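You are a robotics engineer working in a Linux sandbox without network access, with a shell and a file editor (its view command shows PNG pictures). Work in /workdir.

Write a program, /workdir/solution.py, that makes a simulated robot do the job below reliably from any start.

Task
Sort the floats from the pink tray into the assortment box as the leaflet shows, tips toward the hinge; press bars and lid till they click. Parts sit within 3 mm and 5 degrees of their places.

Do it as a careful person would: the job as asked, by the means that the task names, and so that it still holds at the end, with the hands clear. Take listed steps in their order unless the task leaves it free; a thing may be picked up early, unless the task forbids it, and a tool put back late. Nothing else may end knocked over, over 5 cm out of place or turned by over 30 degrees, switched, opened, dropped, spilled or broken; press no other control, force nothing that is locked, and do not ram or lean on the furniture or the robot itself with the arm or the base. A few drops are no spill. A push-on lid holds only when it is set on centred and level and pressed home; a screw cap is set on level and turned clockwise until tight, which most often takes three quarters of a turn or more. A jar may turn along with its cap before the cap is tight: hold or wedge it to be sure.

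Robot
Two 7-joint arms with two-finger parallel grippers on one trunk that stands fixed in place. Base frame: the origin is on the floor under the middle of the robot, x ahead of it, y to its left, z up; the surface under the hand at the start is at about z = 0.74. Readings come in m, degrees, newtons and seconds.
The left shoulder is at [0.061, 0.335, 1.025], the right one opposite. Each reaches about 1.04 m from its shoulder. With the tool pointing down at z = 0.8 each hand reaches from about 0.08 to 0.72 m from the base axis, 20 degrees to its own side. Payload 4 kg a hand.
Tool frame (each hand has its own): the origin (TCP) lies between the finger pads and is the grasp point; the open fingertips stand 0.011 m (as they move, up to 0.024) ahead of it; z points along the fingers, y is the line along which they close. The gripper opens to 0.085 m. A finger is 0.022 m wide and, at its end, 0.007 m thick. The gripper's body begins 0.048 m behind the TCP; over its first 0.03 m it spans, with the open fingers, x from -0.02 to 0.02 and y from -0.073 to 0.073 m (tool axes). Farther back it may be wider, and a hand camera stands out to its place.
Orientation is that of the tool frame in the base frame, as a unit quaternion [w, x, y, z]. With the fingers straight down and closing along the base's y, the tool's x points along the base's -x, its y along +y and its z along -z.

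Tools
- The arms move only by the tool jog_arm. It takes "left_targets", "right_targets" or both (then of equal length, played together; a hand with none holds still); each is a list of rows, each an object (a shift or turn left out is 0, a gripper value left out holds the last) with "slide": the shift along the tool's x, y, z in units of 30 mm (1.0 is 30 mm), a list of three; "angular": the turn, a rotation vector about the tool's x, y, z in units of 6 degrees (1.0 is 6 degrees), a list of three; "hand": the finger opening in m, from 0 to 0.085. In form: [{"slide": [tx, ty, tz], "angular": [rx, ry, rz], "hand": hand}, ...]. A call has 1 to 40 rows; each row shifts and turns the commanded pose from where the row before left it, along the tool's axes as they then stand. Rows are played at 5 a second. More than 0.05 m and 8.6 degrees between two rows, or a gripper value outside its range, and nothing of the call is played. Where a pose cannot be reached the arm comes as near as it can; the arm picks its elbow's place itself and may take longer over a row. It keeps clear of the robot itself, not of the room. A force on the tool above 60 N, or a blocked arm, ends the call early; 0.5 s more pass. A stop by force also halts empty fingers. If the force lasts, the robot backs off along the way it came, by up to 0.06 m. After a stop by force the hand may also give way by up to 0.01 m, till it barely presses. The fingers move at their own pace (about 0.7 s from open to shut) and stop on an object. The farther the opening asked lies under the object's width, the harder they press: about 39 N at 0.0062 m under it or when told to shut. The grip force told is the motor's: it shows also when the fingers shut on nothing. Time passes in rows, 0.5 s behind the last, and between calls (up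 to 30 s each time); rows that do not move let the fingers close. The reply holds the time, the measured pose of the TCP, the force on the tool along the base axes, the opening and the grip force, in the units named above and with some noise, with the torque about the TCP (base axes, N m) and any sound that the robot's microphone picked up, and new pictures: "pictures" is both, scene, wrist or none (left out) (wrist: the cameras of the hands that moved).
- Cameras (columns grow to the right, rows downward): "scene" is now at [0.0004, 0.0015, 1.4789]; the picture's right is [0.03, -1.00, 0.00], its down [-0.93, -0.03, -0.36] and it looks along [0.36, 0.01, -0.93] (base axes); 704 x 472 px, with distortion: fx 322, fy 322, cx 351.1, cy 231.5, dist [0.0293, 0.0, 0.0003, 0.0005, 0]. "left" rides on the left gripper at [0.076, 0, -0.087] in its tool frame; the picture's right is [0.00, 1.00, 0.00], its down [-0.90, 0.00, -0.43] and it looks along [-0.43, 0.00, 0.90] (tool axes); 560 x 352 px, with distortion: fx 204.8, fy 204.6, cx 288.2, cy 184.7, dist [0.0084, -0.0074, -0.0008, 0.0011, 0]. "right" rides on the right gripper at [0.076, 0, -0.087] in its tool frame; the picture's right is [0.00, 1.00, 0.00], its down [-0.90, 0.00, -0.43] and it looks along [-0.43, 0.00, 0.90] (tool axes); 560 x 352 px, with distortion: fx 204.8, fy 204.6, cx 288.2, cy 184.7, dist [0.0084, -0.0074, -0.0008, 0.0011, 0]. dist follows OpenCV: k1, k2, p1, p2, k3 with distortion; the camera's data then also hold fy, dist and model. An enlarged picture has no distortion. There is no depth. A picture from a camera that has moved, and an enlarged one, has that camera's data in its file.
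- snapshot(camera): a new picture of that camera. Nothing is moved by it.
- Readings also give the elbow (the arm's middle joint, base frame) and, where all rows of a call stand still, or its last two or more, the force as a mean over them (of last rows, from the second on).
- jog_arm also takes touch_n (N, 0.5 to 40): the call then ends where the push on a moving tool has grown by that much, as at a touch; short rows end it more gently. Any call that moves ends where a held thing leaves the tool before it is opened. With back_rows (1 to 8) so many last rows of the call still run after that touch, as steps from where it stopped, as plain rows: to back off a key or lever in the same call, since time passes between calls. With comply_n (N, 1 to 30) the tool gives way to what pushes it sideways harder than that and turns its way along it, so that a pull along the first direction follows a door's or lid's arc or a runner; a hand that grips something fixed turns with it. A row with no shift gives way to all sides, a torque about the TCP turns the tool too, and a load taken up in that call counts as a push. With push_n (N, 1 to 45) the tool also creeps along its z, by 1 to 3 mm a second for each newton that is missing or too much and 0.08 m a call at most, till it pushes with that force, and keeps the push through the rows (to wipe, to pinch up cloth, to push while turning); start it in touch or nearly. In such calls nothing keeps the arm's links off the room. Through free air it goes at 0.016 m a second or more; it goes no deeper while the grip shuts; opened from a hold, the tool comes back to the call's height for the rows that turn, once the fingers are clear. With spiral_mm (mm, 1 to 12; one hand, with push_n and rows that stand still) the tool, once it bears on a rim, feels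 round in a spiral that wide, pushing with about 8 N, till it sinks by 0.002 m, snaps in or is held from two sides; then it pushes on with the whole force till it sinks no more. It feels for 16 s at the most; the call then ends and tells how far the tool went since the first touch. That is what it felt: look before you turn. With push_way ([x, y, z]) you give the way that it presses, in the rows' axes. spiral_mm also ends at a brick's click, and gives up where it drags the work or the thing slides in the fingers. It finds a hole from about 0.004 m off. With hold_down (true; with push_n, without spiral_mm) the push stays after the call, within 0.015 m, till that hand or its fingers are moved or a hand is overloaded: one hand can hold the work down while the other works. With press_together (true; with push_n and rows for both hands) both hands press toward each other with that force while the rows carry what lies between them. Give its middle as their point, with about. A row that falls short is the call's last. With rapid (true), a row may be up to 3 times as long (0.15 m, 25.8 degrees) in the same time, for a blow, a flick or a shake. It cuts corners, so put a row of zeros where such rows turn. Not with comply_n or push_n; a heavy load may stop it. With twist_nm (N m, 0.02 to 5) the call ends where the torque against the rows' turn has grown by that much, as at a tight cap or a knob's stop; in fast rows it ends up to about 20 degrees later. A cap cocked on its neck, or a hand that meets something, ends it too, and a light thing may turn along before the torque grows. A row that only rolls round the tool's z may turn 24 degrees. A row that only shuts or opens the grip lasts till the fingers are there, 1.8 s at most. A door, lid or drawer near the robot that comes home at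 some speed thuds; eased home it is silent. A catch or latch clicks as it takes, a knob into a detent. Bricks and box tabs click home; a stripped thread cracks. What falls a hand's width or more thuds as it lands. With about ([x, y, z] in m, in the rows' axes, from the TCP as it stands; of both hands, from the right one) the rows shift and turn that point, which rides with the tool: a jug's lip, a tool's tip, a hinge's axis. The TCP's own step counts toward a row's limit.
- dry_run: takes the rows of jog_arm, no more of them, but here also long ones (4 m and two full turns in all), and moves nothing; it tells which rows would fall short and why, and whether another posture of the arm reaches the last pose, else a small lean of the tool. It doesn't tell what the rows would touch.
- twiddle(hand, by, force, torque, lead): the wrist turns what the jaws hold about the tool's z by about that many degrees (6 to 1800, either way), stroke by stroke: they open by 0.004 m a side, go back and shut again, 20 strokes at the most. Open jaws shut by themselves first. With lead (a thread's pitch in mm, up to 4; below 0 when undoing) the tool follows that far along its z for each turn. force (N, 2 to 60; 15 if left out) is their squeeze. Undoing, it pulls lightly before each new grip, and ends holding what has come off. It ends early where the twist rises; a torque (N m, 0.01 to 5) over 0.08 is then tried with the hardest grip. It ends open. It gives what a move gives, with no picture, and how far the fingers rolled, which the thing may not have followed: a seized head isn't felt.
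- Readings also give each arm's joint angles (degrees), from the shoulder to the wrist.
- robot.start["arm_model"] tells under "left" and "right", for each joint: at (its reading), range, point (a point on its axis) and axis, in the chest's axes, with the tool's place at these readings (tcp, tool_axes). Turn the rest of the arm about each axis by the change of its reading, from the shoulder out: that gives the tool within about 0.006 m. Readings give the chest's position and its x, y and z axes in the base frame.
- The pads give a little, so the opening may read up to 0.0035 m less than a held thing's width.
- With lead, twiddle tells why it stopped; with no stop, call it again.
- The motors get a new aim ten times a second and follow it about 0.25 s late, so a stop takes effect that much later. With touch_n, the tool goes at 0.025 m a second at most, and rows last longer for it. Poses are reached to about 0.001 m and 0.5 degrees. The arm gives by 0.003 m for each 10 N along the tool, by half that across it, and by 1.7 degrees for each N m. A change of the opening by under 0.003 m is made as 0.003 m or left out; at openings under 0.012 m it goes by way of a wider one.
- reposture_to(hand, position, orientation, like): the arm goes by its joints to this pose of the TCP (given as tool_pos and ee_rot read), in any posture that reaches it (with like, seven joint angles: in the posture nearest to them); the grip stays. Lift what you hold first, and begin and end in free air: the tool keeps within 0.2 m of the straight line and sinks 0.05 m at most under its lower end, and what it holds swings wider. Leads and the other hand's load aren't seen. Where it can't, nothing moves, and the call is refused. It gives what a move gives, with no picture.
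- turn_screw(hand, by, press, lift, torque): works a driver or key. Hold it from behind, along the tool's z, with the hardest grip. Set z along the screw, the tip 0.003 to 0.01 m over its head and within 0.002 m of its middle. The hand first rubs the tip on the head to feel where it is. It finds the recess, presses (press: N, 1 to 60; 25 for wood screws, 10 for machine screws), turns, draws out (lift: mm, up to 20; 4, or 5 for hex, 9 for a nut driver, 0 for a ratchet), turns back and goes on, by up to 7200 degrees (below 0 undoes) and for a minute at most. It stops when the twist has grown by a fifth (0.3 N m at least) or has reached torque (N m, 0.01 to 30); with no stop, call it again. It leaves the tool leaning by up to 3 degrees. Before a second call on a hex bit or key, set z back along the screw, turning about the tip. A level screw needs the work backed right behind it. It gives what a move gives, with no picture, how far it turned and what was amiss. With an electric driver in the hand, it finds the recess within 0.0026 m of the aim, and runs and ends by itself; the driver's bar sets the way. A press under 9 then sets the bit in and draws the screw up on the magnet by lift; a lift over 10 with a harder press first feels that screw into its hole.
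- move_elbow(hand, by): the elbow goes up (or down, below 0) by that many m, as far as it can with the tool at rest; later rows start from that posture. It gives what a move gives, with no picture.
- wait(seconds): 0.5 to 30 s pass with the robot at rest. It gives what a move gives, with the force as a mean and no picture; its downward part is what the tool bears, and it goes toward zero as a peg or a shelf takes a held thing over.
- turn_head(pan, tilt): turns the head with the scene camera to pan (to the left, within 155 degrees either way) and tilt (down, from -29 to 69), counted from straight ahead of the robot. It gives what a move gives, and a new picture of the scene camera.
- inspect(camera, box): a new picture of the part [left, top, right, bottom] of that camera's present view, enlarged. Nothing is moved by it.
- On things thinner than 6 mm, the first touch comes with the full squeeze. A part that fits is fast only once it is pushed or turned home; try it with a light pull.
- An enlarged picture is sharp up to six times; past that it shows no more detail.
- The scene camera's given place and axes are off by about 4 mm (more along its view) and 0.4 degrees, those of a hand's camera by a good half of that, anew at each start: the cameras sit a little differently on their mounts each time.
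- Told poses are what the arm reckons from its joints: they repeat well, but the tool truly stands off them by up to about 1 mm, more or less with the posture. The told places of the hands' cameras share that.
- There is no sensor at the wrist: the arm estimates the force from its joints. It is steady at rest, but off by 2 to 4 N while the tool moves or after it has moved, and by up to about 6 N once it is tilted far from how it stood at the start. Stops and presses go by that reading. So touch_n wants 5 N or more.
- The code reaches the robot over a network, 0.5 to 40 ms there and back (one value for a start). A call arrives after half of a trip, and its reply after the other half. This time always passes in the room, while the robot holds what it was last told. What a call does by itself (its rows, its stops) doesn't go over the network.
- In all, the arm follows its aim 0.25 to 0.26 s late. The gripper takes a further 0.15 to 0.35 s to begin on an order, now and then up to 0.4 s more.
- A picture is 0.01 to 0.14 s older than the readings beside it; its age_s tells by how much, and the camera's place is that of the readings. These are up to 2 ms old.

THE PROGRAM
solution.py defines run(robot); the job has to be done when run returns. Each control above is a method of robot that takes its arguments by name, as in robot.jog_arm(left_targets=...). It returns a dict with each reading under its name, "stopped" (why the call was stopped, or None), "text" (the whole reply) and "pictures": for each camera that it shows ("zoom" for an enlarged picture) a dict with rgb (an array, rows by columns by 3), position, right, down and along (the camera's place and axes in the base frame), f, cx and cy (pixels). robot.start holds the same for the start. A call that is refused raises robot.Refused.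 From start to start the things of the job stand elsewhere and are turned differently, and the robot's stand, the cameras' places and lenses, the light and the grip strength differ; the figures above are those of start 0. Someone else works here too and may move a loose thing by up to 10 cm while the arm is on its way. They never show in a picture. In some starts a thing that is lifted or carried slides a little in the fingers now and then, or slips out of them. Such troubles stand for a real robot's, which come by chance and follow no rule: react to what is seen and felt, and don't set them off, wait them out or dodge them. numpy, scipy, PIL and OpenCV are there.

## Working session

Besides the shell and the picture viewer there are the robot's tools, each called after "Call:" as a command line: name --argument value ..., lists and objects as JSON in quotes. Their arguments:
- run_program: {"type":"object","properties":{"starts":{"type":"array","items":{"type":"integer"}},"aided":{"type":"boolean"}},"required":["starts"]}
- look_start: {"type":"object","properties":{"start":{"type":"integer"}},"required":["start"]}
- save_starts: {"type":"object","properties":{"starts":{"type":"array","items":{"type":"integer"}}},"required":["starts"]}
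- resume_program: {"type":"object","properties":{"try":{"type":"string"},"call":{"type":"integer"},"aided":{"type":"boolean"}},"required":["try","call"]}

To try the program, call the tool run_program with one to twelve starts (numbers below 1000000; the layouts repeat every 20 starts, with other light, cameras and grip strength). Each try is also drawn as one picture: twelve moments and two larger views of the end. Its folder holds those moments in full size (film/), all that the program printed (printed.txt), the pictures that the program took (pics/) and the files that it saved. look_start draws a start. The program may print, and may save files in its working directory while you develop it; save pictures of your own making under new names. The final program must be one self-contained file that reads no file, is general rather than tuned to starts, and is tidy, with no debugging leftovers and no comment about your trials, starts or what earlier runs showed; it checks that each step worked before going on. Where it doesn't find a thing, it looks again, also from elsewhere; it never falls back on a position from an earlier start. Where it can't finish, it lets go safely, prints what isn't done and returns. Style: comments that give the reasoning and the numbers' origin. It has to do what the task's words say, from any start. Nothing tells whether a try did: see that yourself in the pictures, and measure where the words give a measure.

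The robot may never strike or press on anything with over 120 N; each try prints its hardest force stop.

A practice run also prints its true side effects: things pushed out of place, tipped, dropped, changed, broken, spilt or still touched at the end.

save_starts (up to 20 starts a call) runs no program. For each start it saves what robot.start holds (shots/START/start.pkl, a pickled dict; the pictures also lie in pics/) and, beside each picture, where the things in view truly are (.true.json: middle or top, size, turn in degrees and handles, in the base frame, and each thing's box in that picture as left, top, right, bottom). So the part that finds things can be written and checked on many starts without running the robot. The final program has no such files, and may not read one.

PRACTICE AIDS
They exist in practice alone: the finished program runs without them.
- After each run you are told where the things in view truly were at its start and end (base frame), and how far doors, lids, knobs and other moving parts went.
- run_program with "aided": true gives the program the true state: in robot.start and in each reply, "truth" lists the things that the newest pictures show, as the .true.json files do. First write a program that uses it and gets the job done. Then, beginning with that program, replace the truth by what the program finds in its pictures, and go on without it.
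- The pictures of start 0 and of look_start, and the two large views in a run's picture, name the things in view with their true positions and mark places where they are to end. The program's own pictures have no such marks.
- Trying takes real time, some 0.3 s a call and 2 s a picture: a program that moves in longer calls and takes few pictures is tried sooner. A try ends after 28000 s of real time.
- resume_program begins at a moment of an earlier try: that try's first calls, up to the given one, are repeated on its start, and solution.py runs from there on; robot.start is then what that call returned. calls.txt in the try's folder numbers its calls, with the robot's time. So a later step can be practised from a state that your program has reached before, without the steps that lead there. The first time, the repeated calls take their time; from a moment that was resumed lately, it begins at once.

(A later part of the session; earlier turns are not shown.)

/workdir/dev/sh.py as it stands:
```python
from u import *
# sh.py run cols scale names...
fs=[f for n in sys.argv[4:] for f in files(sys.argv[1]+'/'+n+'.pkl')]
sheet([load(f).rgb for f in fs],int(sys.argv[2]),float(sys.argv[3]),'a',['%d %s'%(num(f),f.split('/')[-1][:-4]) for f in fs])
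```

Call:
run_program --starts '[0,1,2,7,11,14,15,10]' --aided true

```text
start 0: the program ran to its end; ended at 975 s after 572 calls; force stops 0; side effects: none; picture: runs/019_start0/film.png
truly, at the start (base frame, m): assortment box middle [0.377, 0.094, 0.757], turned -88.0 degrees; big wooden float middle [0.523, 0.282, 0.751], turned -7.0 degrees; big wooden float middle [0.523, 0.393, 0.751], turned 13.0 degrees; big wooden float middle [0.351, 0.282, 0.751], turned -169.0 degrees; big pink float middle [0.523, 0.338, 0.75], turned 170.0 degrees; big pink float middle [0.523, 0.447, 0.75], turned -7.0 degrees; big pink float middle [0.351, 0.338, 0.75], turned 7.0 degrees; big lime float middle [0.438, 0.447, 0.751], turned 177.0 degrees; big lime float middle [0.352, 0.392, 0.751], turned 178.0 degrees; big lime float middle [0.35, 0.448, 0.751], turned -16.0 degrees; big orange float middle [0.435, 0.393, 0.753], turned -3.0 degrees; big orange float middle [0.435, 0.283, 0.753], turned -13.0 degrees; big orange float middle [0.435, 0.337, 0.753], turned 14.0 degrees; long divider middle [0.422, -0.095, 0.761], turned 0.0 degrees; short divider middle [0.422, -0.135, 0.761], turned 0.0 degrees; keeper bar middle [0.4, -0.334, 0.746], turned -176.0 degrees
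truly, at the end (base frame, m): assortment box middle [0.379, 0.097, 0.757], turned -88.0 degrees; big wooden float middle [0.416, 0.188, 0.75], turned 2.0 degrees; big wooden float middle [0.418, 0.126, 0.75], turned 3.0 degrees; big wooden float middle [0.417, 0.157, 0.75], turned 3.0 degrees; big pink float middle [0.419, 0.07, 0.749], turned 2.0 degrees; big pink float middle [0.419, 0.039, 0.749], turned 2.0 degrees; big pink float middle [0.42, 0.007, 0.749], turned 2.0 degrees; big lime float middle [0.334, 0.153, 0.75], turned 2.0 degrees; big lime float middle [0.335, 0.123, 0.75], turned 3.0 degrees; big lime float middle [0.333, 0.184, 0.75], turned 3.0 degrees; big orange float middle [0.337, 0.069, 0.752], turned 3.0 degrees; big orange float middle [0.338, 0.038, 0.752], turned 2.0 degrees; big orange float middle [0.341, 0.006, 0.752], turned 4.0 degrees; long divider middle [0.38, 0.097, 0.756], turned 92.0 degrees; short divider middle [0.38, 0.097, 0.756], turned 2.0 degrees; keeper bar middle [0.352, 0.154, 0.763], turned 92.0 degrees
The box is filled and shut.

start 1: the program ran to its end; ended at 464 s after 283 calls; force stops 0; side effects: none; picture: runs/019_start1/film.png
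truly, at the start (base frame, m): assortment box middle [0.488, 0.04, 0.757], turned -82.0 degrees; big wooden float middle [0.623, 0.232, 0.751], turned -7.0 degrees; big wooden float middle [0.623, 0.343, 0.751], turned 13.0 degrees; big wooden float middle [0.451, 0.232, 0.751], turned -169.0 degrees; big pink float middle [0.623, 0.288, 0.75], turned 170.0 degrees; big pink float middle [0.623, 0.397, 0.75], turned -7.0 degrees; big pink float middle [0.451, 0.288, 0.75], turned 7.0 degrees; big lime float middle [0.538, 0.397, 0.751], turned 177.0 degrees; big lime float middle [0.452, 0.342, 0.751], turned 178.0 degrees; big lime float middle [0.45, 0.398, 0.751], turned -16.0 degrees; big orange float middle [0.535, 0.343, 0.753], turned -3.0 degrees; big orange float middle [0.535, 0.233, 0.753], turned -13.0 degrees; big orange float middle [0.535, 0.287, 0.753], turned 14.0 degrees; long divider middle [0.518, -0.147, 0.761], turned 1.0 degrees; short divider middle [0.519, -0.187, 0.761], turned 1.0 degrees; keeper bar middle [0.454, -0.248, 0.754], turned 1.0 degrees
truly, at the end (base frame, m): assortment box middle [0.486, 0.03, 0.757], turned -81.0 degrees; big wooden float middle [0.623, 0.232, 0.751], turned -7.0 degrees; big wooden float middle [0.623, 0.343, 0.751], turned 13.0 degrees; big wooden float middle [0.451, 0.232, 0.751], turned -169.0 degrees; big pink float middle [0.623, 0.288, 0.75], turned 170.0 degrees; big pink float middle [0.623, 0.397, 0.75], turned -7.0 degrees; big pink float middle [0.451, 0.288, 0.75], turned 7.0 degrees; big lime float middle [0.538, 0.397, 0.751], turned 177.0 degrees; big lime float middle [0.452, 0.342, 0.751], turned 178.0 degrees; big lime float middle [0.45, 0.398, 0.751], turned -16.0 degrees;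 big orange float middle [0.535, 0.343, 0.753], turned -3.0 degrees; big orange float middle [0.535, 0.233, 0.753], turned -13.0 degrees; big orange float middle [0.535, 0.287, 0.753], turned 14.0 degrees; long divider middle [0.487, 0.03, 0.756], turned -81.0 degrees; short divider middle [0.507, -0.102, 0.741], turned 8.0 degrees; keeper bar middle [0.466, -0.243, 0.754], turned 7.0 degrees
Trying again: the short divider is not between the fingers.
Trying again: the short divider is not between the fingers.
Trying again: the short divider is not between the fingers.
Trying again: the short divider is not between the fingers.
Trying again: no loose short divider is to be seen.
Trying again: no loose short divider is to be seen.
Trying again: no loose short divider is to be seen.
Trying again: the short divider is not between the fingers.
Giving up: a step keeps failing.
Not done: short divider, wooden float, wooden float, wooden float, pink float, pink float, pink float, lime float, lime float, lime float, orange float, orange float, orange float, keeper bar, keeper bar, keeper bar, keeper bar, lid

start 2: the program ran to its end; ended at 617 s after 505 calls; force stops 0; side effects: none; picture: runs/019_start2/film.png
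truly, at the start (base frame, m): assortment box middle [0.472, 0.11, 0.757], turned 9.0 degrees; big wooden float middle [0.573, 0.283, 0.751], turned -7.0 degrees; big wooden float middle [0.573, 0.393, 0.751], turned 13.0 degrees; big wooden float middle [0.4, 0.283, 0.751], turned -169.0 degrees; big pink float middle [0.573, 0.338, 0.75], turned 170.0 degrees; big pink float middle [0.573, 0.448, 0.75], turned -7.0 degrees; big pink float middle [0.401, 0.338, 0.75], turned 7.0 degrees; big lime float middle [0.487, 0.448, 0.751], turned 177.0 degrees; big lime float middle [0.402, 0.393, 0.751], turned 178.0 degrees; big lime float middle [0.4, 0.448, 0.751], turned -16.0 degrees; big orange float middle [0.485, 0.393, 0.753], turned -3.0 degrees; big orange float middle [0.485, 0.283, 0.753], turned -13.0 degrees; big orange float middle [0.485, 0.337, 0.753], turned 14.0 degrees; long divider middle [0.472, -0.095, 0.761], turned 0.0 degrees; short divider middle [0.472, -0.135, 0.761], turned 0.0 degrees; keeper bar middle [0.418, -0.394, 0.746], turned 83.0 degrees
truly, at the end (base frame, m): assortment box middle [0.471, 0.116, 0.757], turned 9.0 degrees; big wooden float middle [0.573, 0.283, 0.751], turned -7.0 degrees; big wooden float middle [0.573, 0.393, 0.751], turned 13.0 degrees; big wooden float middle [0.4, 0.283, 0.751], turned -169.0 degrees; big pink float middle [0.573, 0.338, 0.75], turned 170.0 degrees; big pink float middle [0.573, 0.448, 0.75], turned -7.0 degrees; big pink float middle [0.401, 0.338, 0.75], turned 7.0 degrees; big lime float middle [0.487, 0.448, 0.751], turned 177.0 degrees; big lime float middle [0.402, 0.393, 0.751], turned 178.0 degrees; big lime float middle [0.4, 0.448, 0.751], turned -16.0 degrees; big orange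 float middle [0.485, 0.393, 0.753], turned -3.0 degrees; big orange float middle [0.485, 0.283, 0.753], turned -13.0 degrees; big orange float middle [0.485, 0.337, 0.753], turned 14.0 degrees; long divider middle [0.47, 0.117, 0.756], turned -171.0 degrees; short divider middle [0.469, -0.135, 0.762], turned 0.0 degrees; keeper bar middle [0.418, -0.394, 0.746], turned 83.0 degrees
Trying again: the short divider does not go down into its place.
Trying again: the short divider does not go down into its place.
Trying again: the short divider does not go down into its place.
Trying again: the short divider does not go down into its place.
Trying again: the short divider does not go down into its place.
Trying again: the short divider does not go down into its place.
Trying again: the short divider does not go down into its place.
Trying again: the short divider does not go down into its place.
Giving up: a step keeps failing.
Not done: short divider, wooden float, wooden float, wooden float, pink float, pink float, pink float, lime float, lime float, lime float, orange float, orange float, orange float, keeper bar, keeper bar, keeper bar, keeper bar, lid

start 7: the program ran to its end; ended at 1479 s after 906 calls; force stops 0; side effects: none; picture: runs/019_start7/film.png
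truly, at the start (base frame, m): assortment box middle [0.502, 0.029, 0.757], turned -84.0 degrees; big wooden float middle [0.623, 0.232, 0.751], turned -7.0 degrees; big wooden float middle [0.623, 0.343, 0.751], turned 13.0 degrees; big wooden float middle [0.451, 0.232, 0.751], turned -169.0 degrees; big pink float middle [0.623, 0.288, 0.75], turned 170.0 degrees; big pink float middle [0.623, 0.397, 0.75], turned -7.0 degrees; big pink float middle [0.451, 0.288, 0.75], turned 7.0 degrees; big lime float middle [0.538, 0.397, 0.751], turned 177.0 degrees; big lime float middle [0.452, 0.342, 0.751], turned 178.0 degrees; big lime float middle [0.45, 0.398, 0.751], turned -16.0 degrees; big orange float middle [0.535, 0.343, 0.753], turned -3.0 degrees; big orange float middle [0.535, 0.233, 0.753], turned -13.0 degrees; big orange float middle [0.535, 0.287, 0.753], turned 14.0 degrees; long divider middle [0.522, -0.145, 0.761], turned 0.0 degrees; short divider middle [0.522, -0.185, 0.761], turned 0.0 degrees; keeper bar middle [0.671, -0.33, 0.746], turned 94.0 degrees
truly, at the end (base frame, m): assortment box middle [0.504, 0.028, 0.757], turned -84.0 degrees; big wooden float middle [0.541, 0.059, 0.75], turned 7.0 degrees; big wooden float middle [0.534, 0.122, 0.75], turned 5.0 degrees; big wooden float middle [0.537, 0.091, 0.75], turned 6.0 degrees; big pink float middle [0.548, -0.026, 0.749], turned 6.0 degrees; big pink float middle [0.552, -0.058, 0.749], turned 6.0 degrees; big pink float middle [0.545, 0.005, 0.749], turned 7.0 degrees; big lime float middle [0.455, 0.081, 0.75], turned 5.0 degrees; big lime float middle [0.459, 0.051, 0.75], turned 7.0 degrees; big lime float middle [0.452, 0.113, 0.75], turned 6.0 degrees; big orange float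 middle [0.466, -0.003, 0.752], turned 7.0 degrees; big orange float middle [0.468, -0.035, 0.752], turned 7.0 degrees; big orange float middle [0.471, -0.066, 0.752], turned 6.0 degrees; long divider middle [0.505, 0.028, 0.756], turned -84.0 degrees; short divider middle [0.505, 0.028, 0.756], turned 6.0 degrees; keeper bar middle [0.683, -0.329, 0.746], turned 92.0 degrees
Trying again: the keeper bar is not between the fingers.
Trying again: the right arm was stopped: stopped in row 1 (right hand): the held thing left the tool; the commanded pose is now the measured one.
Trying again: the keeper bar is not between the fingers.
Trying again: no loose keeper bar is to be seen.
Trying again: no loose keeper bar is to be seen.
Trying again: no loose keeper bar is to be seen.
Trying again: no loose keeper bar is to be seen.
Trying again: no loose keeper bar is to be seen.
Giving up: a step keeps failing.
Not done: keeper bar, lid

start 11: the program ran to its end; ended at 980 s after 584 calls; force stops 0; side effects: none; picture: runs/019_start11/film.png
truly, at the start (base frame, m): assortment box middle [0.326, 0.073, 0.757], turned -84.0 degrees; big wooden float middle [0.475, 0.281, 0.751], turned -8.0 degrees; big wooden float middle [0.477, 0.391, 0.751], turned 12.0 degrees; big wooden float middle [0.302, 0.284, 0.751], turned -170.0 degrees; big pink float middle [0.475, 0.336, 0.75], turned 169.0 degrees; big pink float middle [0.478, 0.446, 0.75], turned -8.0 degrees; big pink float middle [0.304, 0.339, 0.75], turned 6.0 degrees; big lime float middle [0.392, 0.447, 0.751], turned 176.0 degrees; big lime float middle [0.305, 0.394, 0.751], turned 177.0 degrees; big lime float middle [0.305, 0.449, 0.751], turned -17.0 degrees; big orange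 float middle [0.389, 0.392, 0.753], turned -4.0 degrees; big orange float middle [0.387, 0.283, 0.753], turned -14.0 degrees; big orange float middle [0.404, 0.336, 0.753], turned 40.0 degrees; long divider middle [0.372, -0.095, 0.761], turned 0.0 degrees; short divider middle [0.372, -0.135, 0.761], turned 0.0 degrees; keeper bar middle [0.309, -0.323, 0.746], turned 158.0 degrees
truly, at the end (base frame, m): assortment box middle [0.326, 0.075, 0.757], turned -84.0 degrees; big wooden float middle [0.36, 0.137, 0.75], turned 8.0 degrees; big wooden float middle [0.355, 0.167, 0.75], turned 8.0 degrees; big wooden float middle [0.362, 0.106, 0.75], turned 7.0 degrees; big pink float middle [0.368, 0.051, 0.749], turned 6.0 degrees; big pink float middle [0.37, 0.022, 0.749], turned 6.0 degrees; big pink float middle [0.374, -0.01, 0.749], turned 8.0 degrees; big lime float middle [0.276, 0.129, 0.75], turned 7.0 degrees; big lime float middle [0.28, 0.097, 0.75], turned 7.0 degrees; big lime float middle [0.275, 0.159, 0.75], turned 7.0 degrees; big orange float middle [0.293, -0.018, 0.752], turned 8.0 degrees; big orange float middle [0.291, 0.013, 0.752], turned 5.0 degrees; big orange float middle [0.287, 0.043, 0.752], turned 6.0 degrees; long divider middle [0.327, 0.075, 0.756], turned 96.0 degrees; short divider middle [0.327, 0.075, 0.756], turned 6.0 degrees; keeper bar middle [0.394, 0.024, 0.763], turned 96.0 degrees
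Trying again: the right arm does not reach [0.3 0.1 0.9].
Trying again: the right arm does not reach [0.4 0.  0.9].
Trying again: the right arm does not reach [0.4 0.  0.9].
Trying again: the right arm does not reach [0.4 0.  0.9].
Trying again: the right arm does not reach [0.4 0.  0.9].
Trying again: the right arm does not reach [0.4 0.  0.9].
Trying again: the right arm does not reach [0.4 0.  0.9].
Trying again: the right arm does not reach [0.4 0.  0.9].
Giving up: a step keeps failing.
Not done: keeper bar, lid

start 14: the program ran to its end; ended at 969 s after 580 calls; force stops 0; side effects: none; picture: runs/019_start14/film.png
truly, at the start (base frame, m): assortment box middle [0.331, 0.045, 0.757], turned -89.0 degrees; big wooden float middle [0.473, 0.233, 0.751], turned -7.0 degrees; big wooden float middle [0.473, 0.343, 0.751], turned 13.0 degrees; big wooden float middle [0.3, 0.233, 0.751], turned -169.0 degrees; big pink float middle [0.473, 0.288, 0.75], turned 170.0 degrees; big pink float middle [0.473, 0.398, 0.75], turned -7.0 degrees; big pink float middle [0.301, 0.288, 0.75], turned 7.0 degrees; big lime float middle [0.388, 0.398, 0.751], turned 177.0 degrees; big lime float middle [0.302, 0.343, 0.751], turned 178.0 degrees; big lime float middle [0.3, 0.398, 0.751], turned -16.0 degrees; big orange float middle [0.385, 0.343, 0.753], turned -3.0 degrees; big orange float middle [0.385, 0.233, 0.753], turned -13.0 degrees; big orange float middle [0.385, 0.287, 0.753], turned 14.0 degrees; long divider middle [0.372, -0.145, 0.761], turned 0.0 degrees; short divider middle [0.372, -0.185, 0.761], turned 0.0 degrees; keeper bar middle [0.261, -0.353, 0.746], turned 161.0 degrees
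truly, at the end (base frame, m): assortment box middle [0.33, 0.044, 0.757], turned -88.0 degrees; big wooden float middle [0.367, 0.104, 0.75], turned 3.0 degrees; big wooden float middle [0.37, 0.071, 0.75], turned 3.0 degrees; big wooden float middle [0.367, 0.135, 0.75], turned 4.0 degrees; big pink float middle [0.369, 0.018, 0.749], turned 2.0 degrees; big pink float middle [0.371, -0.014, 0.749], turned 3.0 degrees; big pink float middle [0.372, -0.044, 0.749], turned 1.0 degrees; big lime float middle [0.286, 0.1, 0.75], turned 3.0 degrees; big lime float middle [0.286, 0.069, 0.75], turned 3.0 degrees; big lime float middle [0.284, 0.132, 0.75], turned 4.0 degrees; big orange float middle [0.29, -0.015, 0.752], turned 6.0 degrees; big orange float middle [0.29, 0.016, 0.752], turned 5.0 degrees; big orange float middle [0.291, -0.048, 0.752], turned 4.0 degrees; long divider middle [0.331, 0.043, 0.756], turned 92.0 degrees; short divider middle [0.331, 0.043, 0.756], turned 2.0 degrees; keeper bar middle [0.304, 0.101, 0.763], turned -88.0 degrees
Trying again: the keeper bar is no longer where it was.
The box is filled and shut.

start 15: the program ran to its end; ended at 1200 s after 746 calls; force stops 0; side effects: none; picture: runs/019_start15/film.png
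truly, at the start (base frame, m): assortment box middle [0.536, -0.012, 0.757], turned -17.0 degrees; big wooden float middle [0.623, 0.183, 0.751], turned -7.0 degrees; big wooden float middle [0.623, 0.293, 0.751], turned 13.0 degrees; big wooden float middle [0.45, 0.183, 0.751], turned -169.0 degrees; big pink float middle [0.623, 0.238, 0.75], turned 170.0 degrees; big pink float middle [0.623, 0.348, 0.75], turned -7.0 degrees; big pink float middle [0.451, 0.238, 0.75], turned 7.0 degrees; big lime float middle [0.538, 0.348, 0.751], turned 177.0 degrees; big lime float middle [0.452, 0.293, 0.751], turned 178.0 degrees; big lime float middle [0.45, 0.348, 0.751], turned -16.0 degrees; big orange float middle [0.503, 0.286, 0.753], turned 85.0 degrees; big orange float middle [0.535, 0.183, 0.753], turned -13.0 degrees; big orange float middle [0.535, 0.237, 0.753], turned 14.0 degrees; long divider middle [0.522, -0.195, 0.761], turned 0.0 degrees; short divider middle [0.522, -0.235, 0.761], turned 0.0 degrees; keeper bar middle [0.529, -0.392, 0.75], turned -161.0 degrees
truly, at the end (base frame, m): assortment box middle [0.536, -0.013, 0.757], turned -18.0 degrees; big wooden float middle [0.493, 0.041, 0.75], turned 73.0 degrees; big wooden float middle [0.463, 0.051, 0.75], turned 71.0 degrees; big wooden float middle [0.522, 0.031, 0.75], turned 73.0 degrees; big pink float middle [0.575, 0.015, 0.749], turned 74.0 degrees; big pink float middle [0.604, 0.005, 0.749], turned 72.0 degrees; big pink float middle [0.632, -0.008, 0.751], turned 80.0 degrees; big lime float middle [0.468, -0.037, 0.75], turned 72.0 degrees; big lime float middle [0.498, -0.047, 0.75], turned 72.0 degrees; big lime float middle [0.438, -0.028, 0.75], turned 73.0 degrees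; big orange float middle [0.55, -0.061, 0.752], turned 73.0 degrees; big orange float middle [0.61, -0.08, 0.752], turned 73.0 degrees; big orange float middle [0.579, -0.07, 0.752], turned 76.0 degrees; long divider middle [0.536, -0.012, 0.756], turned -18.0 degrees; short divider middle [0.536, -0.012, 0.757], turned 72.0 degrees; keeper bar middle [0.529, -0.392, 0.75], turned -161.0 degrees
Trying again: the keeper bar is no longer where it was.
Trying again: the left arm does not reach [0.6 0.  0.8].
Trying again: the left arm does not reach [0.6 0.  0.8].
Trying again: the left arm does not reach [0.6 0.  0.8].
Trying again: the keeper bar has not snapped onto its pins.
Trying again: the keeper bar does not go down into its place.
Trying again: the keeper bar does not go down into its place.
Trying again: the keeper bar does not go down into its place.
Trying again: the keeper bar does not go down into its place.
Giving up: a step keeps failing.
Not done: pink float, keeper bar, keeper bar, keeper bar, lid

start 10: the program ran to its end; ended at 756 s after 497 calls; force stops 0; side effects: none; picture: runs/019_start10/film.png
truly, at the start (base frame, m): assortment box middle [0.456, 0.007, 0.757], turned -5.0 degrees; big wooden float middle [0.558, 0.181, 0.751], turned -9.0 degrees; big wooden float middle [0.562, 0.291, 0.751], turned 10.0 degrees; big wooden float middle [0.385, 0.187, 0.751], turned -171.0 degrees; big pink float middle [0.559, 0.236, 0.75], turned 168.0 degrees; big pink float middle [0.564, 0.346, 0.75], turned -9.0 degrees; big pink float middle [0.388, 0.243, 0.75], turned 5.0 degrees; big lime float middle [0.478, 0.349, 0.751], turned 175.0 degrees; big lime float middle [0.39, 0.297, 0.751], turned 176.0 degrees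; big lime float middle [0.391, 0.353, 0.751], turned -18.0 degrees; big orange float middle [0.474, 0.294, 0.753], turned -5.0 degrees; big orange float middle [0.47, 0.185, 0.753], turned -15.0 degrees; big orange float middle [0.472, 0.239, 0.753], turned 12.0 degrees; long divider middle [0.472, -0.195, 0.761], turned 0.0 degrees; short divider middle [0.472, -0.235, 0.761], turned 0.0 degrees; keeper bar middle [0.462, -0.49, 0.746], turned 170.0 degrees
truly, at the end (base frame, m): assortment box middle [0.458, 0.007, 0.757], turned -5.0 degrees; big wooden float middle [0.372, 0.054, 0.75], turned 88.0 degrees; big wooden float middle [0.568, 0.425, 0.751], turned 10.0 degrees; big wooden float middle [0.391, 0.321, 0.751], turned -171.0 degrees; big pink float middle [0.565, 0.37, 0.75], turned 168.0 degrees; big pink float middle [0.57, 0.48, 0.75], turned -9.0 degrees; big pink float middle [0.394, 0.376, 0.75], turned 5.0 degrees; big lime float middle [0.484, 0.483, 0.751], turned 175.0 degrees; big lime float middle [0.396, 0.431, 0.751], turned 176.0 degrees; big lime float middle [0.397, 0.486, 0.751], turned -18.0 degrees; big orange float middle [0.479, 0.422, 0.753], turned -7.0 degrees; big orange float middle [0.474, 0.312, 0.753], turned -16.0 degrees; big orange float middle [0.479, 0.366, 0.753], turned 11.0 degrees; long divider middle [0.459, 0.007, 0.756], turned -5.0 degrees; short divider middle [0.458, 0.008, 0.756], turned 85.0 degrees; keeper bar middle [0.462, -0.49, 0.746], turned 170.0 degrees
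Trying again: the tray is nowhere to be seen.
Trying again: the tray is nowhere to be seen.
Trying again: the tray is nowhere to be seen.
Trying again: the tray is nowhere to be seen.
Trying again: the tray is nowhere to be seen.
Trying again: the tray is nowhere to be seen.
Trying again: the tray is nowhere to be seen.
Trying again: the tray is nowhere to be seen.
Trying again: the tray is nowhere to be seen.
Giving up: a step keeps failing.
Not done: wooden float, wooden float, pink float, pink float, pink float, lime float, lime float, lime float, orange float, orange float, orange float, keeper bar, keeper bar, keeper bar, keeper bar, lid
```

```bash
cd /workdir && cat > lg.sh <<'E'
#!/bin/bash
# lg.sh run from to
sed -n "/$2/,/$3/p" runs/$1/log.txt | sed "s/{'touch_n': \([0-9]*\)}/T\1/; s/stopped in row \([0-9]*\) ([a-z]* hand):/row\1/; s/  */ /g; s/; the commanded.*//" | cut -c1-${W:-150}
E
chmod +x lg.sh; ./lg.sh 019_start0 'install 17' 'The box' | sed 's/ j \[[^]]*\]//'; grep -h "press " runs/019_start{0,7,11,14,15}/log.txt | tr '\n' ' '; grep -c elbow runs/019_start*/log.txt
```

```text
== install 17 keeper bar #508 real 1039
 elbow [49.5, 49.3, -6.7, 63.1, 5.3, 67.7, 125.5] [0.4287, 0.1552, 0.8728] 844.5
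 jog#510 r 20 t849 [ 294.2 -216.6 878.3] y50 w0.0 g31 F [ 1.8 1.9 -0.2] 
 jog#511 r 2 t850 [ 296.8 -217.6 879.5] y51 w0.0 g31 F [ 0.2 0.7 -0.7] 
 view v093_peer
 seen + keeper bar (298.2 -212.6 753.7|0.5 0.8 140.9) 0.89 err [ -54.8 -365.6 -9.3] 49
 grasp ('(0.0 0.0 23.3|180.0 0.0 0.0)', 24, True, 0.0)
 jog#513 r 15 t854 [ 298.8 -213.1 812. ] y141 w24.1 g0 F [1.7 1. 0.2] 
 view v094_pick
 fit pick keeper bar (298.4 -212.2 754.7|0.6 0.9 141.0) 0.84 d (0.2 -0.4 1.0|0.1 -0.1 0.1) err [ -54.6 -365.2 -8.3] 49
 fit pick keeper bar (298.4 -212.2 754.7|0.6 0.9 141.0) 0.79 d (0.0 -0.0 0.0|0.0 -0.0 -0.0) err [ -54.6 -365.2 -8.3] 49
 jog#515 r 12 T6 t857 [ 299.8 -212.8 778.5] y140 w24.1 g0 F [-0.4 0.4 1.1] 
 jog#516 r 1 t858 [ 299.8 -212.7 778.6] y140 w11.9 g38 F [-0.2 0.6 1.2] 
 jog#517 r 1 t859 [ 299.8 -212.7 778.6] y140 w11.9 g39 F [-0.1 0.4 1.2] 
 jog#518 r 5 t860 [ 299.1 -213.3 814.2] y140 w11.9 g39 F [ 0.8 0.1 -1.6] 
 jog#519 r 2 t861 [ 298.8 -212.2 812.8] y140 w11.9 g38 F [ 0.3 -0.3 0.3] 
 - insert 17 keeper bar #519 real 1059
 jog#520 r 1 t862 [ 298.8 -212. 820.3] y140 w11.9 g39 F [ 0.8 0.8 -1.3] 
 jog#521 r 9 t864 [358.1 35.8 820.4] y91 w11.9 g39 F [ 0.3 -0.5 0.8] 
 jog#522 r 2 t865 [357.1 36.7 819.2] y91 w11.9 g39 F [ 1.3 -0.9 0.2] 
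 view v095_insert
 fit_box box (381.0 95.8 742.8|0.0 0.0 -88.5) 1.26 err [ 1. -0.2 -14.2] -0
 view v096_measure_load
 fit measure_load keeper bar (357.1 38.1 795.2|-0.2 0.2 90.9) 0.57 d (-0.1 0.1 -0.1|-0.0 0.6 -0.6) err [ 4.1 -114.9 32.2] -1
 load (1.2 -0.1 24.0|-179.7 -0.1 -0.9) change (-0.1 0.1 -0.1|-0.0 0.6 -0.6)
 jog#525 r 1 t866 [357.1 35.7 819.1] y91 w11.9 g39 F [ 0.9 -0.7 -0.1] 
 jog#526 r 6 T6 t868 [357.1 36. 797. ] y91 w11.9 g39 F [0.9 1.5 0.7] 
 jog#527 r 2 t869 [357.2 35.7 798.2] y91 w11.9 g39 F [ 0.9 1.2 -0.6] 
 jog#528 r 2 t870 [357.3 35. 798.3] y91 w11.9 g39 F [0.7 1. 0.1] 
 jog#529 r 2 t870 [357.4 36. 797.3] y91 w11.9 g39 F [1.4 0.1 0.6] 
 jog#530 r 9 T6 t873 [357.5 35.6 788.7] y91 w11.9 g39 F [-0.3 -0.5 2.8] row9 touch 
 jog#531 r 1 t874 [357.5 35.6 788.6] y91 w16.0 g0 F [-0.2 -0.3 1.8] 
 jog#532 r 5 t876 [356.8 35.4 823.9] y91 w16.0 g0 F [ 0.5 -0.5 -0.3] 
 jog#533 r 3 t877 [356.5 37.3 809.9] y91 w0.0 g31 F [1.4 0.1 1.4] 
 jog#534 r 12 T6 t880 [357.1 37. 793.7] y91 w0.0 g32 F [0.5 0.3 1.3] row11 touch 
 jog#535 r 6 {'push_n': 15} t881 [356.6 37. 792.7] y91 w0.0 g29 F [-2. -2.7 15. ] snap
 jog#536 r 6 t883 [356.4 37. 815.8] y91 w0.0 g32 F [ 0.6 0.1 -2.1] 
 jog#537 r 2 t884 [357.3 37. 823.3] y91 w0.0 g31 F [ 1.9 0.6 -0.8] 
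 press True 0.9
 - check_box 17 keeper bar #537 real 1093
 jog#538 r 15 t888 [432.5 38.8 872.8] y-179 w0.0 g32 F [-0.4 0.9 0. ] 
 view v097_view_box
 fit_box box (382.0 96.3 742.8|0.0 0.0 -88.5) 2.00 err [ 2. 0.3 -14.2] -1
 chk pink float (1.0 0.2 0.0|0.0 0.0 0.2) 0.78 true (1.5 -0.8 0.0|0.0 0.0 0.5)
 chk pink float (0.2 -0.1 0.0|0.0 0.0 0.0) 0.80 true (0.7 -0.8 0.0|0.0 0.0 0.5)
 chk pink float (0.4 -0.7 0.0|0.0 0.0 0.2) 0.80 true (0.9 -0.8 0.0|0.0 0.0 0.5)
 chk orange float (-0.3 -0.1 0.0|-0.0 0.0 0.3) 0.71 true (1.3 -0.7 0.2|0.0 7.0 0.5)
 chk orange float (-1.1 1.0 0.0|0.0 0.0 0.5) 0.68 true (0.5 0.3 0.3|0.0 7.0 0.5)
 chk orange float (0.2 0.0 -0.0|0.0 -0.0 1.4) 0.70 true (1.7 -0.7 0.2|0.1 7.0 1.5)
== close_lid #539 real 1097
 jog#540 r 4 t889 [432.4 97.1 872.8] y-179 w0.0 g32 F [ 0.5 -0.5 0.2] 
 view v098_view_box
 fit_box box (381.7 96.6 742.8|0.0 0.0 -88.6) 2.00 err [ 1.7 0.6 -14.2] -1
 jog#542 r 2 t890 [432.2 97. 912.7] y-179 w0.0 g32 F [ 0.1 0.8 -0.4] 
 jog#543 r 39 t899 [588.8 50.1 938.1] y-89 w49.6 g0 F [0.2 0.5 0.1] 
 jog#544 r 2 t900 [589.8 52.1 936. ] y-89 w49.6 g0 F [-0.8 0.4 0.2] 
 jog#545 r 12 T6 t903 [589.9 52.3 900.9] y-89 w49.6 g0 F [ 0.1 -0.3 0.6] 
 jog#546 r 40 t911 [343.6 46.6 891.5] y-89 w43.2 g0 F [ 0.6 -0.6 1.7] 
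 jog#547 r 11 t914 [314. 47.2 813.6] y-89 w49.3 g0 F [-0.6 0.2 1.3] 
 jog#548 r 13 t917 [302.2 46.1 813.6] y-89 w49.3 g0 F [ 1.1 -0.1 -0.3] 
 jog#549 r 2 t918 [301. 45.1 813.7] y-89 w49.3 g0 F [1.3 0.1 0.2] 
 jog#550 r 3 t919 [291.2 44.3 842.3] y-89 w49.3 g0 F [ 0.4 -1.1 -0.3] 
 elbow [84.1, 30.5, 18.0, 115.2, 19.5, 29.1, -174.5] [0.2914, 0.0443, 0.842] 921.1
 jog#552 r 5 t923 [306.1 94.7 835.9] y-89 w0.0 g32 F [0.5 0.3 0.1] 
 jog#553 r 19 T6 t926 [305.4 95.3 812.6] y-89 w0.0 g31 F [1. 0.8 3.5] row15 touch 
 jog#554 r 6 {'push_n': 12} t928 [305.3 95.2 810.1] y-89 w0.0 g29 F [ 1.3 -1.3 11.1] 
 jog#555 r 6 {'push_n': 22} t930 [305.3 95.4 805.2] y-89 w0.0 g29 F [-3.7 -6. 23.3] click
 jog#556 r 6 t931 [306. 94.9 825.1] y-89 w0.0 g31 F [ 0.7 -0.1 -1.7] 
 jog#557 r 2 t932 [304.9 95.4 835. ] y-89 w0.0 g32 F [ 0. -0.9 -1.1] 
 press True 0.4
== return_tray #557 real 1163
 jog#558 r 30 t939 [ 397.1 -551.3 1056.6] y120 w0.0 g31 F [ 0.5 0.7 -0.9] 
 jog#559 r 2 t940 [ 400.2 -549.8 1060.2] y120 w0.0 g31 F [-0.9 0.4 -2. ] 
 jog#560 l 30 t946 [ 436. 347.9 1009.2] y90 w20.4 g0 F [0.6 0.6 0.6] 
 view v099_peer
 tray (436.2 385.8 755.0|-0.0 -0.0 -179.9)
 - draw_tray [ 0. -22.3 0. ] #561 real 1176
 jog#562 l 26 t952 [436.5 277.6 795.9] y-90 w75.5 g0 F [-0.8 2. -0.5] 
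 jog#563 l 2 t953 [436.4 279.1 797.1] y-90 w75.5 g0 F [ 0.1 2. -0.6] 
 jog#564 l 12 T6 t956 [436.4 278.9 762.6] y-90 w75.5 g0 F [-0.5 2. 0.8] 
 jog#565 l 5 T15 t958 [436.7 256.4 762.6] y-90 w75.5 g0 F [1.4 3. 0.4] 
 jog#566 l 6 t959 [436.6 261.2 812.4] y-90 w75.5 g0 F [-1.4 1.6 -0.2] 
 jog#567 l 1 t960 [436.6 261.1 814.3] y-90 w75.5 g0 F [-1.9 2.7 -0.3] 
 jog#568 l 26 t966 [ 435.8 348.9 1011.2] y90 w75.5 g0 F [-0.9 2.1 -1. ] 
 jog#569 l 2 t967 [ 436.8 347.7 1009.2] y90 w75.5 g0 F [-0.8 2.6 -0.3] 
 view v100_peer
 tray (436.5 368.9 755.0|0.0 0.0 179.9)
 jog#571 l 31 t974 [ 401. 550.4 1058.4] y-120 w75.5 g0 F [0.3 1.7 1.5] 
 jog#572 l 2 t975 [ 399.7 549.8 1059.9] y-120 w75.5 g0 F [0.2 2.1 2.1] 
The box is filled and shut.
  press False -0.0   press False 0.2   press True 0.7   press True 0.8   press True 1.7   press True 0.9   press True 0.4   press False -0.1   press False -0.1   press True 0.7   press True 0.6   press True 0.7   press False -0.0   press False -0.0   press True 0.5   press True 0.6   press True 0.5   press False -0.5   press False -0.5   press True 0.3   press True 0.4   press True 0.3   press True 0.2   press True -0.1   press False 0.1   press False -0.2   press True 0.6   press False 1.1 runs/019_start0/log.txt:33
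runs/019_start1/log.txt:18
runs/019_start10/log.txt:20
runs/019_start11/log.txt:52
runs/019_start14/log.txt:28
runs/019_start15/log.txt:37
runs/019_start2/log.txt:6
runs/019_start7/log.txt:57
```

View /workdir/runs/019_start0/film.png

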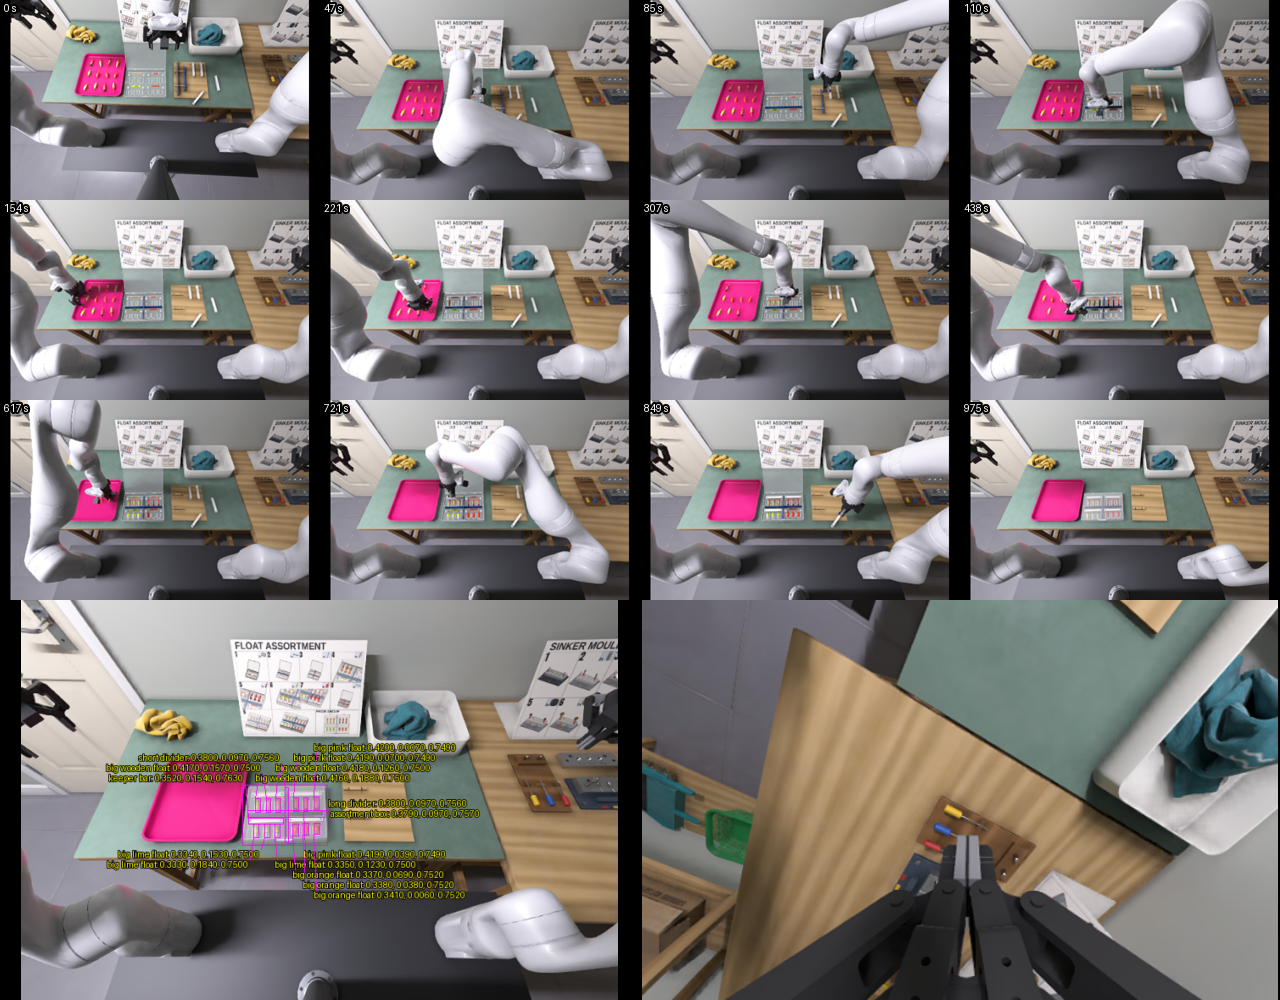

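```bash
cd /workdir && ./lg.sh 019_start2 ' - insert  0' 'zzz' | sed 's/ j \[[^]]*\]//; s/ w[0-9.]* g[0-9]*//' | head -100; cd dev; python3 sh.py 019_start2 3 0.7 'v01[3-8]*'
```

```text
 - insert 0 long divider #22 real 34
 jog#23 r 1 t38 [441.5 -94.2 831.3] y-180 F [0.4 1.7 1.9] 
 elbow [20.2, 35.7, -17.1, 102.8, 14.8, 43.6, 135.0] [0.4415, -0.0939, 0.8311] 39.7
 jog#25 r 25 t45 [500.8 116.1 829.6] y9 F [ 0.1 1.9 -2.9] 
 view v009_insert
 fit_box box (471.6 111.7 742.8|0.0 0.0 8.9) 1.92 err [ -0.4 1.7 -14.2] -0
 view v010_measure_load
 fit measure_load long divider (470.8 111.4 803.4|-0.1 0.1 9.1) 0.58 d (-0.2 0.1 -0.0|-0.0 0.1 -0.1) err [-0.2 0.4 0.4] 0
 load (-30.2 -0.1 26.3|179.8 0.0 -0.1) change (-0.2 0.1 -0.0|-0.0 0.1 -0.1)
 jog#28 r 1 t46 [501.8 116. 829.7] y9 F [-0.9 3. -1.3] 
 jog#29 r 3 T6 t47 [501.1 116.9 818.2] y9 F [1. 3.2 0.8] 
 jog#30 r 2 t48 [502.1 115.6 818.4] y9 F [-1.3 1.3 -0.1] 
 jog#31 r 2 t49 [501.2 116.6 817.9] y9 F [ 0.3 2.3 -1.5] 
 jog#32 r 2 t50 [501.2 116.5 817.8] y9 F [ 0.2 2.4 -1.4] 
 jog#33 r 24 T6 t55 [501.7 116.3 782.7] y9 F [-0.5 2.7 2.8] 
 jog#34 r 1 t56 [501.5 116. 782.3] y9 F [ 0.3 1.2 -1.3] 
 jog#35 r 5 t58 [501.6 116. 817.7] y9 F [-0.9 0.4 -0.1] 
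 jog#36 r 3 t59 [471.6 111.6 820.6] y9 F [-0.8 0.7 -0.3] 
 jog#37 r 17 T6 t63 [471.2 111.9 793.8] y9 F [-1.3 0.6 1.3] row17 touch 
 jog#38 r 6 {'push_n': 12} t65 [471.5 112.3 793.5] y9 F [-5.1 -2.1 12.1] 
 jog#39 r 6 t66 [471.6 111.5 815.8] y9 F [-1.7 2.5 0.9] 
 jog#40 r 2 t67 [471.4 112.1 823.8] y9 F [0.7 0.1 0.3] 
 press False -0.3
== install 1 short divider #40 real 74
 jog#41 r 13 t70 [ 471.6 -134.9 892.5] y90 F [-1.6 2.2 1.1] 
 view v011_peer
 seen + short divider (471.7 -133.9 761.4|0.1 -0.0 -179.8) 0.95 err [-0.3 1.1 0.4] 0
 seen + keeper bar (537.7 -196.1 750.3|-0.9 -3.2 2.0) 0.93 err [119.7 197.9 4.3] -81
 grasp ('(22.0 0.0 25.5|180.0 0.0 0.0)', 15, True, 0.0)
 jog#43 r 14 t74 [ 449.8 -134.1 822.2] y-180 F [-0.1 1.2 1.9] 
 view v012_pick
 fit pick short divider (472.0 -134.2 760.7|0.1 -0.0 -179.9) 0.93 d (-0.4 0.3 -0.6|0.0 0.0 -0.0) err [ 0. 0.8 -0.3] 0
 fit pick short divider (472.1 -134.3 760.7|0.1 -0.0 -179.9) 1.00 d (-0.1 0.1 0.0|-0.0 0.0 -0.0) err [ 0.1 0.7 -0.3] 0
 jog#45 r 12 T6 t77 [ 449.8 -133.9 786.3] y-180 F [-0.5 1.4 -0.3] 
 jog#46 r 1 t78 [ 449.7 -133.9 786.3] y-180 F [-0.4 1.3 -0.4] 
 jog#47 r 1 t79 [ 449.7 -133.9 786.3] y-180 F [-0.4 1.3 -0.4] 
 jog#48 r 5 t81 [ 450.2 -133.9 821.4] y-180 F [-2.4 1.4 1. ] 
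 - insert 1 short divider #48 real 88
 jog#49 r 1 t81 [ 449.6 -134. 829.6] y-180 F [-0.4 0.2 -1. ] 
 jog#50 r 37 t89 [475. 90. 828.2] y-81 F [-0.1 2. 1.1] 
 view v013_insert
 fit_box box (471.4 111.2 742.8|0.0 0.0 9.1) 2.00 err [ -0.6 1.2 -14.2] 0
 view v014_measure_load
 fit measure_load short divider (472.0 108.7 802.5|-0.2 -0.2 -80.7) 0.77 d (3.4 -0.0 -0.1|0.0 -0.2 0.3) err [ 0. -2.3 -1.5] 0
 load (-19.0 0.0 25.7|179.8 -0.2 -0.3) change (3.4 -0.0 -0.1|0.0 -0.2 0.3)
 jog#53 r 1 t90 [474.1 93.2 828.5] y-81 F [-2. 0.8 0.2] 
 jog#54 r 3 T6 t91 [473.8 93.1 817.6] y-81 F [-1. 0.3 -0.9] 
 jog#55 r 2 t92 [475.1 92.1 817.8] y-81 F [-0.1 -0.4 -1.7] 
 jog#56 r 2 t93 [474. 91.9 817. ] y-81 F [-1.5 1. -2.7] 
 jog#57 r 2 t94 [473.9 93.2 816.8] y-81 F [-0.8 1.1 -1.9] 
 jog#58 r 24 T6 t96 [474.4 92.6 811.4] y-81 F [-1.4 1.6 1.5] row8 touch 
 jog#59 r 3 t97 [474.3 92.5 813.8] y-81 F [0.4 2.9 0.3] 
 jog#60 r 2 t98 [475.1 91.3 813.6] y-81 F [-1.7 1.9 0.3] 
 jog#61 r 2 t99 [473.8 91.3 813.7] y-81 F [-0.1 1.2 -0.8] 
 jog#62 r 2 t100 [473.8 91.2 813.6] y-81 F [-0.2 1.2 -0.8] 
 jog#63 r 22 T6 t102 [475.2 92.3 810.6] y-81 F [-1.2 1.1 1.9] row6 touch 
 jog#64 r 3 t103 [474.5 91.8 812.7] y-81 F [-1.5 2.2 -0.7] 
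 jog#65 r 2 t104 [475.2 92.5 813. ] y-81 F [-0.1 1.2 0.6] 
 jog#66 r 22 T6 t106 [475.9 93.6 807.7] y-81 F [-0.9 1.9 1.2] row9 touch 
 jog#67 r 3 t107 [474.4 90.4 809.6] y-81 F [-1.7 3.3 2. ] 
 jog#68 r 2 t108 [475. 91.5 809.6] y-81 F [-0.2 0.6 -0.5] 
 jog#69 r 2 t109 [475.4 92.4 810.5] y-81 F [-1.2 1.3 -1.2] 
 jog#70 r 2 t110 [475.3 91.4 810.5] y-81 F [-1.1 1.8 -0.5] 
 jog#71 r 20 T6 t111 [475.5 91.8 808.6] y-81 F [-1.4 0.2 1.3] row4 touch 
 jog#72 r 3 t112 [474.9 93. 810.9] y-81 F [-1. 2. 0.5] 
 jog#73 r 2 t113 [476.4 92.2 811.7] y-81 F [ 0.2 1.4 -0.5] 
 jog#74 r 2 t114 [475.1 92.2 810.5] y-81 F [-2. 1.1 -0.1] 
 jog#75 r 2 t115 [476.4 92.2 811.8] y-81 F [-2.5 -0.1 -0.3] 
 jog#76 r 20 T6 t117 [477.1 93. 807.4] y-81 F [-1.4 0. -0.3] row7 touch 
 jog#77 r 3 t118 [473.6 92.3 809.7] y-81 F [0.2 2.4 0.4] 
 jog#78 r 2 t119 [474.5 92. 809.6] y-81 F [0.3 2.2 0.6] 
 jog#79 r 2 t120 [474.6 92.1 809.8] y-81 F [0.3 2.1 0.6] 
 jog#80 r 2 t121 [473.6 92.2 810.1] y-81 F [-1. 1.7 0.3] 
 jog#81 r 19 T6 t122 [474.2 93.2 807.3] y-81 F [0. 1. 1.6] row6 touch 
 jog#82 r 3 t123 [474.4 93.1 809.3] y-81 F [-0.8 0.8 0. ] 
 jog#83 r 2 t124 [475.3 93. 810.4] y-81 F [-0.4 -0.1 -0.7] 
 jog#84 r 2 t125 [475.4 93.1 809.2] y-81 F [-0.8 -0.5 0.3] 
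 jog#85 r 2 t126 [474.4 93.1 810.2] y-81 F [-0.8 1.1 -2.3] 
 jog#86 r 19 T6 t128 [474.8 93.1 807.2] y-81 F [-0.3 1.4 2.5] row4 touch 
 jog#87 r 3 t129 [474.6 91.5 809.7] y-81 F [-2. -0.2 -0.7] 
 jog#88 r 2 t130 [475.7 90.3 809.6] y-81 F [-1.5 2.2 0.1] 
 jog#89 r 2 t130 [475.7 91.5 809.4] y-81 F [-1.4 1. -1.1] 
 jog#90 r 2 t131 [474.7 90.4 810.7] y-81 F [-1.6 1.4 1. ] 
 jog#91 r 19 T6 t134 [475.1 91.1 801.5] y-81 F [ 0.1 3. -0.1] row10 touch 
 jog#92 r 3 t135 [474.8 89.9 804.1] y-81 F [-1.6 1.2 1.4] 
 jog#93 r 2 t136 [475.5 90.5 803.6] y-81 F [-0.2 -0.8 -0.6] 
 jog#94 r 2 t137 [475.5 90.6 803.9] y-81 F [-0.3 -0.8 -0.5] 
 jog#95 r 16 T6 t138 [476. 90.7 800.7] y-81 F [-1.3 -0.5 2.3] row6 touch 
 jog#96 r 3 t140 [475.7 90.7 803.1] y-81 F [-1.9 0.3 0.6] 
 jog#97 r 2 t141 [475.7 90.7 803.1] y-81 F [-1.9 0.2 0.6] 
 jog#98 r 2 t142 [475.7 91.7 802.9] y-81 F [-1.5 1.2 -0.8] 
 jog#99 r 2 t142 [476.7 90.6 804.2] y-81 F [-0.4 0.1 -0.9] 
 jog#100 r 15 T6 t144 [477.2 91.1 799. ] y-81 F [-1. 0.1 -0.5] row7 touch 
 jog#101 r 3 t145 [473.4 91.3 802.1] y-81 F [ 0. -0.2 -1.1] 
 jog#102 r 2 t146 [474.7 90.6 801.3] y-81 F [-1.1 1.7 1.2] 
 jog#103 r 2 t147 [474.8 91.4 801.2] y-81 F [-0.5 1.7 0.5] 
 jog#104 r 2 t148 [474.9 90.7 801.3] y-81 F [ 0.9 2.3 -0.1] 
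 jog#105 r 14 T6 t150 [475.3 90.9 797.3] y-81 F [-1.6 0.8 -0.4] row7 touch 
 jog#106 r 3 t151 [473.8 89.9 799.9] y-81 F [-0.2 1.5 -0.1] 
 jog#107 r 2 t152 [474.7 90. 799.5] y-81 F [-0.6 1.8 -0.2] 
```

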